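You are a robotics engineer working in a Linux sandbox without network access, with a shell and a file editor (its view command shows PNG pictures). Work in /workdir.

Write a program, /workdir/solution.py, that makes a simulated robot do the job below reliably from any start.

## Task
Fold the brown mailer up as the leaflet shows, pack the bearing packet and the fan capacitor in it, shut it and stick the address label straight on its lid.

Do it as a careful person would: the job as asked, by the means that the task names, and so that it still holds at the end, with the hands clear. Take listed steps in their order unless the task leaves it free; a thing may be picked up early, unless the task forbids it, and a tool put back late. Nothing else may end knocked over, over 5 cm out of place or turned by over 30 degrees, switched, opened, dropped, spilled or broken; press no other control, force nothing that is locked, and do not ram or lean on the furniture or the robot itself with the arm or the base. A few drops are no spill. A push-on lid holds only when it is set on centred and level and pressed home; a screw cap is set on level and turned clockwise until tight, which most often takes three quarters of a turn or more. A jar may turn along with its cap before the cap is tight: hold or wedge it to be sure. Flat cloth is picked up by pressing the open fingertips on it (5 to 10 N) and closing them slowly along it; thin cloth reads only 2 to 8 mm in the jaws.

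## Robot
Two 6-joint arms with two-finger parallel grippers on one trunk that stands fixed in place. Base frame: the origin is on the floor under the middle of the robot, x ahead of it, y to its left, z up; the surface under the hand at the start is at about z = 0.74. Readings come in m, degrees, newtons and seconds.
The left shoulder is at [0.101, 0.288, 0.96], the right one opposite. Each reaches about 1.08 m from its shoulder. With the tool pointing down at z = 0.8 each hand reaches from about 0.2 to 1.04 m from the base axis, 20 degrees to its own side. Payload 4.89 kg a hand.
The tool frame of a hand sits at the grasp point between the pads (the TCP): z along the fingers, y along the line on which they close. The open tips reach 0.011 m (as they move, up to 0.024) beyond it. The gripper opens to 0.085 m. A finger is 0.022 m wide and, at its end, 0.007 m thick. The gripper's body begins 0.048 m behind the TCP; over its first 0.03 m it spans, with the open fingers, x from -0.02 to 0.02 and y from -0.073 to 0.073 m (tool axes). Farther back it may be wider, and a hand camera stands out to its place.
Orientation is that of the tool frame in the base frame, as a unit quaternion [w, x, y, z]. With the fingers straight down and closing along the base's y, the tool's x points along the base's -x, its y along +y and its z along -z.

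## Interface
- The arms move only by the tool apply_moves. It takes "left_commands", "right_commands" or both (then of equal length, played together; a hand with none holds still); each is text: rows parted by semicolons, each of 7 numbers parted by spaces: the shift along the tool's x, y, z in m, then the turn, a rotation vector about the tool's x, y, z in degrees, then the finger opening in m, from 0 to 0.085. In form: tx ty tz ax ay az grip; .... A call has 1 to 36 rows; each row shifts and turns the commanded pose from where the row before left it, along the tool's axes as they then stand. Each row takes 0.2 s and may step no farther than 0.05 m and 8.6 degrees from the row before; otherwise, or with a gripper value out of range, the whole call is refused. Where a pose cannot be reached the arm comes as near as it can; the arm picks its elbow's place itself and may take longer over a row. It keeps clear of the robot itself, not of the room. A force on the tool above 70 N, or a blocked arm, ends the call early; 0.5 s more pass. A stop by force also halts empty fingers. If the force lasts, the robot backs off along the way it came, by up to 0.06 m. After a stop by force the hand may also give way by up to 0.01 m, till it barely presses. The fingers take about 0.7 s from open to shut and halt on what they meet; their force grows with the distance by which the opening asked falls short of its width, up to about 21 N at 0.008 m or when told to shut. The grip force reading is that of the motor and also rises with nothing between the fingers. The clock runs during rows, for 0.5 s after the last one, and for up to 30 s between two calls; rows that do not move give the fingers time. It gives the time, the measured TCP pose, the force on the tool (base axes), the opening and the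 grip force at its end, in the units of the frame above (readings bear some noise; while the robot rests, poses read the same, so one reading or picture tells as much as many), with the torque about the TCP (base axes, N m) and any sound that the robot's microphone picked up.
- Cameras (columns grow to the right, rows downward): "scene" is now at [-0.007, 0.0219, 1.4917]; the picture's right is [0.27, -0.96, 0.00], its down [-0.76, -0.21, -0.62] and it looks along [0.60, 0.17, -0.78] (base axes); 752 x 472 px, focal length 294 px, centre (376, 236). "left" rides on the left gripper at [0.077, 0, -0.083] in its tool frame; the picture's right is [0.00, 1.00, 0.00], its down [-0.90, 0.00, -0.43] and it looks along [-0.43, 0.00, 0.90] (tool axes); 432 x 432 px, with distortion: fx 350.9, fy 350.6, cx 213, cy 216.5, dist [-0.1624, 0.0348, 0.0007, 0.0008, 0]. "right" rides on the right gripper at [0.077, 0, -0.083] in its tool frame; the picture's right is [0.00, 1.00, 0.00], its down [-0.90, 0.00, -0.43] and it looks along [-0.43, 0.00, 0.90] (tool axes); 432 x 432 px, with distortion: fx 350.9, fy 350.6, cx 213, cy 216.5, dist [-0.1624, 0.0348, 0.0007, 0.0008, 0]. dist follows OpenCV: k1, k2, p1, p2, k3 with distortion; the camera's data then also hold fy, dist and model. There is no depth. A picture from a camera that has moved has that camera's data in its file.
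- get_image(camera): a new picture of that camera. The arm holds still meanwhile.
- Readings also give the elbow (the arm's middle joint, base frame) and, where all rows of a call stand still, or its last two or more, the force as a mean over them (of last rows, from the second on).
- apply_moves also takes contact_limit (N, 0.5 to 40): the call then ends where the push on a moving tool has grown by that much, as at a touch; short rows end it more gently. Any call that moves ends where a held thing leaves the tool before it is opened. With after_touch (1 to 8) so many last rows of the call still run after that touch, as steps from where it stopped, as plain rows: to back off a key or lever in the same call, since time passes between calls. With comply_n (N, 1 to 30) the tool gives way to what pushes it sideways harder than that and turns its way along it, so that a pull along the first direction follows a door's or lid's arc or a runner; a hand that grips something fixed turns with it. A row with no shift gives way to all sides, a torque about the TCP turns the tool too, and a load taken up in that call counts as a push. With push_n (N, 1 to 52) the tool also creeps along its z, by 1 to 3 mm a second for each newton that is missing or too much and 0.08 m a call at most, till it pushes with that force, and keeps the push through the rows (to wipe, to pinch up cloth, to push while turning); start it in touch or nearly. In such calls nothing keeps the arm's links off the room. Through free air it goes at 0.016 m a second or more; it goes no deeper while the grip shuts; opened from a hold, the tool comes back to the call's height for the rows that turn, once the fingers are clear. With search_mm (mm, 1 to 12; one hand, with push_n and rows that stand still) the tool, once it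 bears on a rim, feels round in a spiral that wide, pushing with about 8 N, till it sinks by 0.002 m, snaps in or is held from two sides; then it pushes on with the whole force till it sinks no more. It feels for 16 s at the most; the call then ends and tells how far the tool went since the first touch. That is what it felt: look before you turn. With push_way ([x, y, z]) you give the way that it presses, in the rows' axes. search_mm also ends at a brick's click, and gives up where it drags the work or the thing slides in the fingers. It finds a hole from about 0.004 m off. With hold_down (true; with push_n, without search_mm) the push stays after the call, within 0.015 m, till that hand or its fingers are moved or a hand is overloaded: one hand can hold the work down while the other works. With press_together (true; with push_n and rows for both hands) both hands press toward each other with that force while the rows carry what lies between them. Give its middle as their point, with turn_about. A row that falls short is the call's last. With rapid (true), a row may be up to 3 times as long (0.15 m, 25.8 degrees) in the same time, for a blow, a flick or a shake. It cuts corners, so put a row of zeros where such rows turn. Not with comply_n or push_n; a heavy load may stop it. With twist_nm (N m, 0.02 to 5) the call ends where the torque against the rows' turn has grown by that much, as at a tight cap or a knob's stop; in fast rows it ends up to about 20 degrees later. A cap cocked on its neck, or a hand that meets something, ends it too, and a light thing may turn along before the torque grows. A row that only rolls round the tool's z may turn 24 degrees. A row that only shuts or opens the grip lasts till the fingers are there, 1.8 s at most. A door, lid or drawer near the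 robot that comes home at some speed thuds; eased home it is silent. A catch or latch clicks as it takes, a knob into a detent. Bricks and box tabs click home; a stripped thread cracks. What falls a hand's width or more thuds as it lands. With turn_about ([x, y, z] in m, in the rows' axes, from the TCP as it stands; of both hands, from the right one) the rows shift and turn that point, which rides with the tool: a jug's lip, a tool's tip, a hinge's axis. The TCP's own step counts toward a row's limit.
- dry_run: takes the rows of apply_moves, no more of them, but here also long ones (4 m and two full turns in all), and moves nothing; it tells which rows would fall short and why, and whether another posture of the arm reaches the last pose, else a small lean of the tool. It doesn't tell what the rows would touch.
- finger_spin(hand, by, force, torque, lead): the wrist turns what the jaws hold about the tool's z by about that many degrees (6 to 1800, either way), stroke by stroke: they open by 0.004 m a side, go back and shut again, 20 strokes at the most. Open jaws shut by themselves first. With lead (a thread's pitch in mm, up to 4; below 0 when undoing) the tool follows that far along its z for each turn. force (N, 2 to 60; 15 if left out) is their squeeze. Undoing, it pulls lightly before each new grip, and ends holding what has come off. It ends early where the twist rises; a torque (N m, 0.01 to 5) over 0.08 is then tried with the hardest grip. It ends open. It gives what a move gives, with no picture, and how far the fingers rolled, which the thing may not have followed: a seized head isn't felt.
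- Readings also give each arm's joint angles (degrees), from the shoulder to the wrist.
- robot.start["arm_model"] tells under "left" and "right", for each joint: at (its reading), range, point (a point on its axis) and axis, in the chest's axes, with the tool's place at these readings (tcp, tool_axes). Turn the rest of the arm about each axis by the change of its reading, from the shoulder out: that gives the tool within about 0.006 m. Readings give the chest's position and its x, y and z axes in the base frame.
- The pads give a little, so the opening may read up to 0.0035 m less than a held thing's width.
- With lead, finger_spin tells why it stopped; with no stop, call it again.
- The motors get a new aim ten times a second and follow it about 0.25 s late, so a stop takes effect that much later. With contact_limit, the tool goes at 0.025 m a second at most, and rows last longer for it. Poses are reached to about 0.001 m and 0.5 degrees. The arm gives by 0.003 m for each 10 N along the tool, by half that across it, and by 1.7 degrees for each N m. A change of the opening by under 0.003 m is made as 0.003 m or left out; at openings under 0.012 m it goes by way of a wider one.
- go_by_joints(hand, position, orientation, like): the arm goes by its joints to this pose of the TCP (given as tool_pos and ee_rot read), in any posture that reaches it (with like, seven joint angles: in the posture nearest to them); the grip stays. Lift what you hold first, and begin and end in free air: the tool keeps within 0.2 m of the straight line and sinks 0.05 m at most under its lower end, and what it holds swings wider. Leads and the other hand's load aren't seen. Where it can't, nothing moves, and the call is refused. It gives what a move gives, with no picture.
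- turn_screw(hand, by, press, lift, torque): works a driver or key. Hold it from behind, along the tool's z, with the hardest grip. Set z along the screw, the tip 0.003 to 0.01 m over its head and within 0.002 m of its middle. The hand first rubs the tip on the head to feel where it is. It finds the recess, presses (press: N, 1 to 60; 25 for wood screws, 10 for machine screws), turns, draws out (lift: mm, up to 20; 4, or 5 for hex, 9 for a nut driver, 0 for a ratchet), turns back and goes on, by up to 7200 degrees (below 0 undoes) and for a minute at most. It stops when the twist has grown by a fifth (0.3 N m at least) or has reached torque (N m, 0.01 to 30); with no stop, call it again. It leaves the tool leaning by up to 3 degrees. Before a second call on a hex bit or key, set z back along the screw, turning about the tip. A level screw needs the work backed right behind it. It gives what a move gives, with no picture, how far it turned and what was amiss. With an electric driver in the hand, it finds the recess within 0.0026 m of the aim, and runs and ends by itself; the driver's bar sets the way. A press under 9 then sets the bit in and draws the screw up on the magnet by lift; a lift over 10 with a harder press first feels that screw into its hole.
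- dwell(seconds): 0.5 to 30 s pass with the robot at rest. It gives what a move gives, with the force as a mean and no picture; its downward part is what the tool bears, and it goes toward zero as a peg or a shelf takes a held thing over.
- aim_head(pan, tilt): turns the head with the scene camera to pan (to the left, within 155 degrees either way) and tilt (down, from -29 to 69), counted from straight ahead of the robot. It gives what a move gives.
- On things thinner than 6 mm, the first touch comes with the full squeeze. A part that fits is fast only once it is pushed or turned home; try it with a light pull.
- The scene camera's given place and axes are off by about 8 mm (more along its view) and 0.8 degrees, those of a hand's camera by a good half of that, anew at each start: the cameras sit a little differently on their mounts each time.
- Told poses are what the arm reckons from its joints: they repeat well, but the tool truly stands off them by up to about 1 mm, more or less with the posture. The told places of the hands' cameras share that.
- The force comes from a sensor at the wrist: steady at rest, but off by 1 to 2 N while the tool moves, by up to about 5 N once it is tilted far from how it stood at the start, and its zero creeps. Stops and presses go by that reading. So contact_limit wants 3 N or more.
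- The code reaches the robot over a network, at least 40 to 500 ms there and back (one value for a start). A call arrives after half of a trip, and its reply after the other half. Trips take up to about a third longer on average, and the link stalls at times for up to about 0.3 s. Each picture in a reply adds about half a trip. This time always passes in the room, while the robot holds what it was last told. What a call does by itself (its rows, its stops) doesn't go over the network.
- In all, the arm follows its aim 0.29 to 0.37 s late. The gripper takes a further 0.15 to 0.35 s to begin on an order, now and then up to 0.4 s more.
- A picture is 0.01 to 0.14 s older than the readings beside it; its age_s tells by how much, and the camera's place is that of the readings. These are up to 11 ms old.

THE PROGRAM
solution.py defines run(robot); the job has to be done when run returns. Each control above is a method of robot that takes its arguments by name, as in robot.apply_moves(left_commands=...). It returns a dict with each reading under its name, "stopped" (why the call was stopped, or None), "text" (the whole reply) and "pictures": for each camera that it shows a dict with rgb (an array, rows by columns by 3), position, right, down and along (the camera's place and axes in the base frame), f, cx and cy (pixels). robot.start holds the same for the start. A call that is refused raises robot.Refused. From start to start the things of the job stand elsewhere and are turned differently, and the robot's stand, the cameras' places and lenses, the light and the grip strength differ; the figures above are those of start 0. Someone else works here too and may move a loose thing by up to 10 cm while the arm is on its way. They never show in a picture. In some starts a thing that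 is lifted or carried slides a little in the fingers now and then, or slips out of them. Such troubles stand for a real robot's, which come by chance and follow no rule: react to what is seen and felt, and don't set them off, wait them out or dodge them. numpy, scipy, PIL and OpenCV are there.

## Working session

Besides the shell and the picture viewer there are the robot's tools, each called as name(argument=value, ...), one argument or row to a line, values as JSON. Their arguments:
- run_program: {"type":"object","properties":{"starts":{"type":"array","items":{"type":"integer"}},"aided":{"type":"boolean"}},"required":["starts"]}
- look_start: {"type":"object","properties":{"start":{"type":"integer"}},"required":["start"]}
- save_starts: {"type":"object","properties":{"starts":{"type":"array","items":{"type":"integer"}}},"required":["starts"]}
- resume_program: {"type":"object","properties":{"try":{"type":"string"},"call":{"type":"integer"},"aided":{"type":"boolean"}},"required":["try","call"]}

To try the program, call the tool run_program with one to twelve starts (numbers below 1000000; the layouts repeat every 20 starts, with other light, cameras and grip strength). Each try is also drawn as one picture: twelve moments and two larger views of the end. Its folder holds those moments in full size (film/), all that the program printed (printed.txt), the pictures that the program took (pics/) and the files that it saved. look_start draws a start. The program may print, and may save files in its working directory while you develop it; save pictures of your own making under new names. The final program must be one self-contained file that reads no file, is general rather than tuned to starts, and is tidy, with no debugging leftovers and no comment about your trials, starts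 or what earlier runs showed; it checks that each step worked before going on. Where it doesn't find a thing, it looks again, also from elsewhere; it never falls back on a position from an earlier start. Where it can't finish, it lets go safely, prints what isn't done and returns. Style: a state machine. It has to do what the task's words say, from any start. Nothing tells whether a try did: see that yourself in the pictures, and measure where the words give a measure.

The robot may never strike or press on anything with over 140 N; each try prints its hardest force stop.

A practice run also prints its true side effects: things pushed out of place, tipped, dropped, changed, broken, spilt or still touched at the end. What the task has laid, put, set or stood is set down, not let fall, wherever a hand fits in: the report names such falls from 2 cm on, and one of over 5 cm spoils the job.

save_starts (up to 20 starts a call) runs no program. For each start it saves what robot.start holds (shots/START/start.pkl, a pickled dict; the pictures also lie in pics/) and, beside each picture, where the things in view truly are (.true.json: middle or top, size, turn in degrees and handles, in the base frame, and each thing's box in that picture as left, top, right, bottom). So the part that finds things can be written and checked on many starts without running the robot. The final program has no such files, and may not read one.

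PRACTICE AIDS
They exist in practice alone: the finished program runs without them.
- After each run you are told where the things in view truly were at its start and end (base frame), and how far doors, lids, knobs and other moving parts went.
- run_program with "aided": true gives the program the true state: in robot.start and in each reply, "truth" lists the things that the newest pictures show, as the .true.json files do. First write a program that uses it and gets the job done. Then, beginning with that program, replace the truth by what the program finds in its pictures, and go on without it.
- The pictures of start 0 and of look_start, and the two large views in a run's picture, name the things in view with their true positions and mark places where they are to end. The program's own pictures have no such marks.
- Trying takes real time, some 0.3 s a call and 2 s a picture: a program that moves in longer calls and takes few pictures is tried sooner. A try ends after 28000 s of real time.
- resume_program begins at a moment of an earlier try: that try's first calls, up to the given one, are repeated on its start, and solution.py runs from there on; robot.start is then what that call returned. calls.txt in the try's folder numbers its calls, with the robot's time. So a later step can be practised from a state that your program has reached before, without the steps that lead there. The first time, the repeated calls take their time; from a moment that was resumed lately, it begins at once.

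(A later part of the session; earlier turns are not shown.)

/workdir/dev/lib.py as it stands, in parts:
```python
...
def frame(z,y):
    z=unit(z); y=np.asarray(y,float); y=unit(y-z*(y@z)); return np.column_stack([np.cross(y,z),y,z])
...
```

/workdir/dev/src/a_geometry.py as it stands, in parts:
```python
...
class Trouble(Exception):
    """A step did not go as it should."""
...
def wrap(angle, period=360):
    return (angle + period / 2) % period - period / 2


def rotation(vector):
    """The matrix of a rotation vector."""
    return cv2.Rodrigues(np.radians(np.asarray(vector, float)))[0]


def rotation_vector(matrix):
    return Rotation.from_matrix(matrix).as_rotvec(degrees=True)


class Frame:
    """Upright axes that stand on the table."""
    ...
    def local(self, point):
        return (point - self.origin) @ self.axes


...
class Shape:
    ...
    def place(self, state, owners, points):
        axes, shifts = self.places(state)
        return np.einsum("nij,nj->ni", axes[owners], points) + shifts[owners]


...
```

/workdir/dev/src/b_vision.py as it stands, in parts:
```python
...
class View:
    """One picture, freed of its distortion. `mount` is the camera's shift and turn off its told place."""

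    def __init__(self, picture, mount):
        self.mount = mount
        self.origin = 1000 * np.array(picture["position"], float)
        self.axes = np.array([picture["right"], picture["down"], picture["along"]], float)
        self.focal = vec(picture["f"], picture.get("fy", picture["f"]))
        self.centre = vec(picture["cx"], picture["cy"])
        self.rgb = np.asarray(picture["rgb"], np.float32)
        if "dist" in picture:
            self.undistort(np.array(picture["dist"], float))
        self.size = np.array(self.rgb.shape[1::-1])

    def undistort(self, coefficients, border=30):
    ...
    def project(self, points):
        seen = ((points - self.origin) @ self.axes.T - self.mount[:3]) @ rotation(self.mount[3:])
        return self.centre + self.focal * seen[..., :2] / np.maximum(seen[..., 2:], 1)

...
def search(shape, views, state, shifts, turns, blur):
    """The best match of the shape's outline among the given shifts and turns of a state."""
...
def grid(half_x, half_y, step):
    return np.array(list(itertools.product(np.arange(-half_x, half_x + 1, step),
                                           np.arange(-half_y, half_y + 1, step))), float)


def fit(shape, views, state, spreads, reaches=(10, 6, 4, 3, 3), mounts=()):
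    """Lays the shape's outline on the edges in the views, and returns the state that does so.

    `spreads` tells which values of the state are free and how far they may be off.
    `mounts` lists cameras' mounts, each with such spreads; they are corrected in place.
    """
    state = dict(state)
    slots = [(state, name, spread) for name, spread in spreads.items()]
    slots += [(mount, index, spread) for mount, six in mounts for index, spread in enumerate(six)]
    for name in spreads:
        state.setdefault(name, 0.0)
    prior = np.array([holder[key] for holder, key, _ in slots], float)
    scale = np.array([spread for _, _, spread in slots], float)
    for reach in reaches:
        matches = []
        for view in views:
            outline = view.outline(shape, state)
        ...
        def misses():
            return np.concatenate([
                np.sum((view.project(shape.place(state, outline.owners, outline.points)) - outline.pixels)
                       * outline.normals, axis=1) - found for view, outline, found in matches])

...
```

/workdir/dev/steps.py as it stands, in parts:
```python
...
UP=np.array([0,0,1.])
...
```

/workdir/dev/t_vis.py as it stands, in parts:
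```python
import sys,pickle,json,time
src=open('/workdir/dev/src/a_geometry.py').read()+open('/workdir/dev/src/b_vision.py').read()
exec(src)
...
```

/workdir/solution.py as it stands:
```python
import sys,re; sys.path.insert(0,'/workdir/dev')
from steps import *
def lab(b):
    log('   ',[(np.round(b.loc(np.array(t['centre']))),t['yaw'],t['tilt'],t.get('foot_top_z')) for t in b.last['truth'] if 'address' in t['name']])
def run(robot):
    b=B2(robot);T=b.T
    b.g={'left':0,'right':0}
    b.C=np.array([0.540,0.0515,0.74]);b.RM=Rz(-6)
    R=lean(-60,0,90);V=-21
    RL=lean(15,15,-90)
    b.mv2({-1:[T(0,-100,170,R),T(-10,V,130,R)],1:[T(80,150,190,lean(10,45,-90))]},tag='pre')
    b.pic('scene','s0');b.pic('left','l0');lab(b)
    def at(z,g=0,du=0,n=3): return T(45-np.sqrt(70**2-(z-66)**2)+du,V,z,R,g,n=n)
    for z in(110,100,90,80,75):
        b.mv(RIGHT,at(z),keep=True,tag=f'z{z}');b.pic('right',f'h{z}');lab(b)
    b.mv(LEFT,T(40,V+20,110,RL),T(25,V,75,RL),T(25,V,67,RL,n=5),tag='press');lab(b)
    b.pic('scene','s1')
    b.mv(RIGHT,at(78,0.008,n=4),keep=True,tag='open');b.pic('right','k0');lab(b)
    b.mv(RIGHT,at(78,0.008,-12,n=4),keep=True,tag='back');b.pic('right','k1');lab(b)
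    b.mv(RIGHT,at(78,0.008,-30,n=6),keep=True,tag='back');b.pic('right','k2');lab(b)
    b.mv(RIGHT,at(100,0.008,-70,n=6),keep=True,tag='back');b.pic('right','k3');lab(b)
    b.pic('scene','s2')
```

View /workdir/dev/v.png

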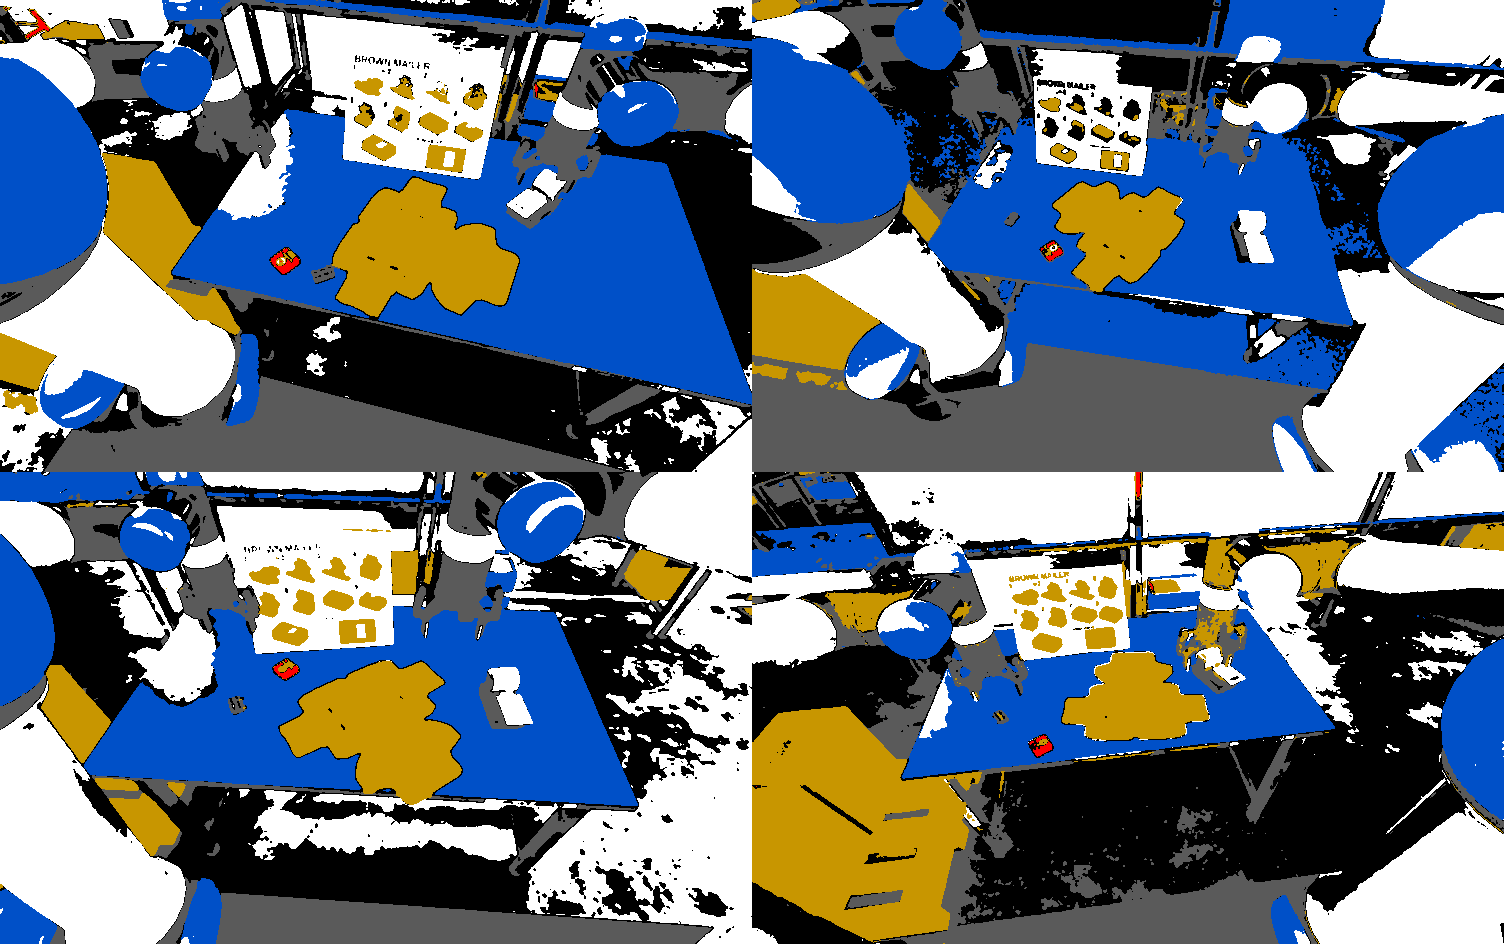

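```bash
cd /workdir; python3 - <<'E'
p='dev/src/b_vision.py';s=open(p).read()
s=s.replace('''    """One picture, freed of its distortion. `mount` is the camera's shift and turn off its told place."""
''','''    """One picture, freed of its distortion.

    `mount` holds the camera's shift and turn off its told place, and last the pixels by
    which its blur widens the card.
    """
''').replace("rotation(self.mount[3:])","rotation(self.mount[3:6])")
s=s.replace('''* outline.normals, axis=1) - found for view, outline, found in matches])''','''* outline.normals, axis=1) + view.mount[6] * (shape is MAILER) - found
                for view, outline, found in matches])''')
s=s.replace("for mount, six in mounts for index, spread in enumerate(six)","for mount, errors in mounts for index, spread in enumerate(errors)")
open(p,'w').write(s)
E
cat > dev/src/c_arms.py <<'E'


# ---------------------------------------------------------------- the arms

Pose = namedtuple("Pose", "point axes grip rows", defaults=(None, None, None, 1))
DOWN = np.diag([-1.0, 1.0, -1.0])
OPEN = 85.0
PAD_HALF_WIDTH, PAD = 11.0, 6.5
CAMERA, CAMERA_TILT = vec(77, 0, -83), 25.5
EASY_YAW = 35.0


def lean(along=0.0, across=0.0, yaw=0.0):
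    """A hand that points down, turned by yaw, with its wrist tipped toward +u and +v."""
    return rotation((-across, along, 0)) @ rotation(UP * yaw) @ DOWN


def lean_out(side, along=0.0, outward=0.0, yaw=0.0):
    """The same for the left side, and its mirror image for the right."""
    return lean(along, side * outward, side * yaw)


def lean_of(side, axes):
    """The three angles of `lean`, with the yaw counted the way the wrist can turn."""
    up = -axes[:, 2]
    tilt = up[:2] * np.degrees(np.arccos(np.clip(up[2], -1, 1))) / (np.linalg.norm(up[:2]) + 1e-12)
    twist = rotation((tilt[1], -tilt[0], 0)) @ axes @ DOWN
    yaw = np.degrees(np.arctan2(twist[1, 0], twist[0, 0]))
    return vec(*tilt, wrap(yaw + side * EASY_YAW) - side * EASY_YAW)


def finger_length(grip):
    """How far the fingertips stand beyond the tool's point."""
    return np.sqrt(57.5 ** 2 - (grip / 2 - 5.5) ** 2) - 33


def tip_radius(axes, normal):
    """How far the shut fingertips reach out along a normal."""
    return PAD_HALF_WIDTH * abs(normal @ axes[:, 0]) + PAD * abs(normal @ axes[:, 1])


def tip(frame, place, axes, grip=0.0, at=(0, 0, 0), rows=1):
    """The pose that brings the point between the fingertips, plus `at` in the tool's axes, to a place."""
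    return Pose(frame.point(place - axes @ (UP * finger_length(grip) + at)), frame.axes @ axes, grip, rows)


def gaze(frame, target, distance, yaw, tilt, grip=OPEN):
    """The pose in which the hand's camera looks at a place, toward yaw and tilted off the vertical."""
    turn = rotation(UP * yaw)
    axes = turn @ lean(CAMERA_TILT - tilt)
    camera = target - distance * turn @ vec(sin(tilt), 0, -cos(tilt))
    return Pose(frame.point(camera - axes @ CAMERA), frame.axes @ axes, grip)


class Arms:
    """Turns poses into rows, and keeps the newest readings and the commanded poses."""

    ROWS_A_CALL = 36

    def __init__(self, robot):
        self.robot = robot
        self.reading = robot.start
        self.aim = {side: self.pose(side) for side in SIDES}
        self.heard = ""

    def pose(self, side):
        w, x, y, z = self.reading[f"{HAND[side]}_ee_rot"]
        return Pose(self.point(side), Rotation.from_quat([x, y, z, w]).as_matrix(), min(self.width(side), OPEN))

    def point(self, side):
        return 1000 * np.array(self.reading[f"{HAND[side]}_tool_pos"])

    def force(self, side):
        return np.array(self.reading[f"{HAND[side]}_contact_force"])

    def width(self, side):
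        return 1000 * self.reading[f"{HAND[side]}_grip_width"]

    def call(self, control, **arguments):
        try:
            self.reading = getattr(self.robot, control)(**arguments)
        except self.robot.Refused as refusal:
            raise Trouble(f"the robot refused a call: {refusal}") from refusal
        self.heard += self.reading.get("heard") or ""
        return self.reading

    def wait(self, seconds):
        self.call("dwell", seconds=seconds)

    def resume_from_reading(self, side):
        self.aim[side] = self.pose(side)._replace(grip=self.aim[side].grip)

    def steps(self, side, way, step):
        """Cuts a way into poses that are one row apart. What a pose leaves out stays as it was."""
        poses, last = [], self.aim[side]
        for pose in way:
            pose = Pose(*(old if new is None else new for old, new in zip(last, pose)))
            start, end = lean_of(side, last.axes), lean_of(side, pose.axes)
            turn = np.linalg.norm(end[:2] - start[:2]) + abs(end[2] - start[2])
            count = int(np.ceil(max(pose.rows, np.linalg.norm(pose.point - last.point) / step, turn / 8.4)))
            for share in np.arange(1, count + 1) / count:
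                poses.append(Pose(last.point + share * (pose.point - last.point),
                                  lean(*(start + share * (end - start))), pose.grip))
            last = pose
        return poses

    def rows(self, side, poses):
        rows = []
        for last, pose in zip([self.aim[side]] + poses, poses):
            values = (*(pose.point - last.point) @ last.axes / 1000,
                      *rotation_vector(last.axes.T @ pose.axes), pose.grip / 1000)
            rows.append(" ".join(f"{value:.5f}" for value in values))
        return ";".join(rows)

    def move(self, ways, step=45.0, **options):
        """Plays each hand's way, going on from its commanded pose: for moves under load.

        The robot halts when something slides out of the fingers. As card does that in
        the course of folding, the way is then taken up again.
        """
        plans = {side: self.steps(side, way, step) for side, way in ways.items()}
        while any(plans.values()):
            count = min(max(len(plan) for plan in plans.values()), self.ROWS_A_CALL)
            batch = {side: (plan + [(plan or [self.aim[side]])[-1]] * count)[:count] for side, plan in plans.items()}
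            commands = {f"{HAND[side]}_commands": self.rows(side, poses) for side, poses in batch.items()}
            stopped = self.call("apply_moves", **commands, **options)["stopped"]
            if stopped:
                row = re.search(r"row (\d+)", stopped)
                count = int(np.clip(int(row.group(1)), 1, count)) if row else count
            for side, poses in batch.items():
                self.aim[side] = poses[count - 1]
                plans[side] = plans[side][count:]
                if stopped:
                    self.resume_from_reading(side)
                    plans[side] = self.steps(side, [poses[count - 1]], step) + plans[side]
            if stopped and "left the tool" not in stopped:
                raise Trouble(stopped)

    def travel(self, ways, step=45.0, slack=6.0):
        """Plays ways that begin and end free of load, and checks that the hands got there."""
        for side in ways:
            self.resume_from_reading(side)
        self.move(ways, step)
        for side in ways:
            if np.linalg.norm(self.point(side) - self.aim[side].point) > slack:
                raise Trouble(f"the {HAND[side]} hand did not reach its place")

    def rise(self, sides, height):
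        """Lifts hands straight up out of a touch."""
        for side in sides:
            self.resume_from_reading(side)
        self.move({side: [Pose(self.point(side) + UP * min(20, height), rows=2), Pose(self.point(side) + UP * height)]
                   for side in sides})

    def bear_down(self, side, force):
        """Presses down from a touch, and keeps pressing while the other hand works."""
        way = [float(part) for part in -UP @ self.aim[side].axes]
        self.move({side: [Pose(rows=5)]}, push_n=force, push_way=way, hold_down=True)
E
cat > dev/src/e_job.py <<'E'


# ---------------------------------------------------------------- the job

BASE = Frame()
HAND_CAMERA_ERROR = (4, 4, 5, 0.5, 0.5, 0.5, 0.5)
SCENE_CAMERA_ERROR = (8, 8, 12, 0.8, 0.8, 0.8, 0.5)
PLACE_SPREAD = {"x": 20, "y": 20, "yaw": 10}


class Job:
    def __init__(self, robot):
        self.arms = Arms(robot)
        self.mounts = {camera: np.zeros(7) for camera in ("scene", "left", "right")}
        self.mailer = None

    def look(self, *cameras):
        return [View(self.arms.call("get_image", camera=camera)["pictures"][camera], self.mounts[camera])
                for camera in cameras]

    def stand_aside(self):
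        self.arms.travel({side: [tip(BASE, (480, side * 520, 290), lean(), OPEN)] for side in SIDES}, slack=50)

    def survey(self):
        self.stand_aside()
        views = self.look("scene")
        state = search(MAILER, views, {"x": 650, "y": 0, "yaw": 0}, grid(300, 450, 25), np.arange(0, 360, 10), 18)
        state = search(MAILER, views, state, grid(24, 24, 6), np.arange(-9, 10, 3), 7)
        middle = Frame(*Frame.of(state).point((55, 0, 0))[:2])
        for outward, distance, yaw, tilt in ((170, 380, 60, 5), (130, 330, 0, 15), (0, 480, -75, 25)):
            self.arms.travel({side: [gaze(middle, vec(-30, side * outward, 0), distance, side * yaw, tilt), Pose(rows=2)]
                              for side in SIDES}, slack=200)
            views += self.look("left", "right")
        errors = [(mount, SCENE_CAMERA_ERROR if camera == "scene" else HAND_CAMERA_ERROR)
                  for camera, mount in self.mounts.items()]
        self.mailer = fit(MAILER, views, state, PLACE_SPREAD, (30, 20, 12, 8, 5, 4, 3, 3), errors)


def run(robot):
    Job(robot).survey()
E
cat > dev/hook.py <<'E'


# ================================================================ DEV HOOK
import pickle, sys, os, traceback
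_SH={'front wall':'F','back wall':'B','lid':'lid','tuck flap':'tuck','left outer wall':'Lo','left wall top':'Lt','left inner wall':'Li','right outer wall':'Ro','right wall top':'Rt','right inner wall':'Ri','left front ear':'eLF','right front ear':'eRF','left back ear':'eLB','right back ear':'eRB','left lid wing':'wL','right lid wing':'wR'}
_KEY={'F':'front','B':'back','lid':'lid','tuck':'tuck'}
for _s,_n in((1,'L'),(-1,'R')): _KEY.update({_n+'o':('outer',_s),_n+'t':('top',_s),_n+'i':('inner',_s),'e'+_n+'F':('front ear',_s),'e'+_n+'B':('back ear',_s),'w'+_n:('wing',_s)})
class _D: n=0;job=None;T={};last={};pics=0
def _log(*a):
    with open('log.txt','a') as f: print(*a,file=f)
def _f(v,n=0): return ','.join(f'{x:.{n}f}' for x in v)
def _truth(name):
    t=_D.T.get(name)
    return None if t is None else dict(x=1000*t['centre'][0],y=1000*t['centre'][1],z=1000*t['centre'][2]-740,yaw=t['yaw'],tilt=t.get('tilt',0))
def _tang(): return {_SH[k[13:]]:t['now'] for k,t in _D.T.items() if k[13:] in _SH and 'now' in t}
_call0=Arms.call
def _call(self,control,**a):
    r=_call0(self,control,**a);_D.n+=1
    for t in r.get('truth') or []: _D.T[t['name']]=t
    st=[f for f in traceback.extract_stack()[:-1] if f.name not in('call','move','travel','wait','look','rise','bear_down','<listcomp>','_call')]
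    o=f"#{_D.n} [{r['clock']:.0f}] {st[-1].name}:{st[-1].lineno}"
    if control=='get_image':
        c=a['camera'];p=r['pictures'][c];_D.pics+=1
        pickle.dump((c,p,dict(_D.T),_D.job.mounts[c].copy(),st[-1].name),open(f'p{_D.n:04d}.pkl','wb'));cv2.imwrite(f'p{_D.n:04d}.png',p['rgb'][:,:,::-1])
        _log(o,'pic',c);return r
    fr=Frame.of(_D.job.mailer) if _D.job.mailer else BASE
    for s in SIDES:
        F=self.force(s)@fr.axes
        if HAND[s]+'_commands' in a or np.linalg.norm(F)>5:
            P=self.pose(s);o+=f" {HAND[s][0]}:{_f(fr.local(P.point+P.axes[:,2]*finger_length(max(P.grip,0))),1)} F={_f(F)}"+(f" w={P.grip:.1f}" if P.grip>0.3 else '')
    if r['stopped']: o+=' STOP '+r['stopped'][:70]
    if r.get('heard'): o+=' HEARD '+r['heard']
    if 'out of reach' in r['text'] or 'short' in r['text']: o+=' SHORT '+' '.join(l for l in r['text'].split('\n') if 'out of reach' in l or 'short' in l)[:160]
    ch=[]
    for k,v in _tang().items():
        if abs(v-_D.last.get(k,0))>1.5: ch.append(f'{k}={v:.0f}');_D.last[k]=v
    for n in('brown mailer','bearing packet','fan capacitor','label feeder','address label'):
        t=_truth(n)
        if t:
            v=vec(t['x'],t['y'],t['z'],t['yaw'],t['tilt'])
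            if n not in _D.last or np.abs(v-_D.last[n]).max()>1.5: ch.append(f"{n.split()[-1]}@{_f(v)}");_D.last[n]=v
    _log(o+(' | '+' '.join(ch) if ch else ''))
    with open('texts.txt','a') as f: print(o,'\n',r['text'],file=f)
    return r
Arms.call=_call
_init0=Job.__init__
def _init(self,robot):
    _init0(self,robot);_D.job=self
    for t in robot.start.get('truth') or []: _D.T[t['name']]=t
Job.__init__=_init
E
cat > dev/mk <<'E'
#!/bin/bash
# mk [clean|resume-state-file]: builds solution.py
cd /workdir; cat dev/src/*.py > solution.py
if [ "$1" != clean ]; then cat dev/hook.py >> solution.py; [ -n "$1" ] && echo "_RESUME='$(realpath $1)'" >> solution.py; fi
python3 -m pyflakes solution.py 2>/dev/null | head; python3 -c "exec(open('/workdir/solution.py').read())"
E
chmod +x dev/mk; dev/mk
```

```text
(no output)
```

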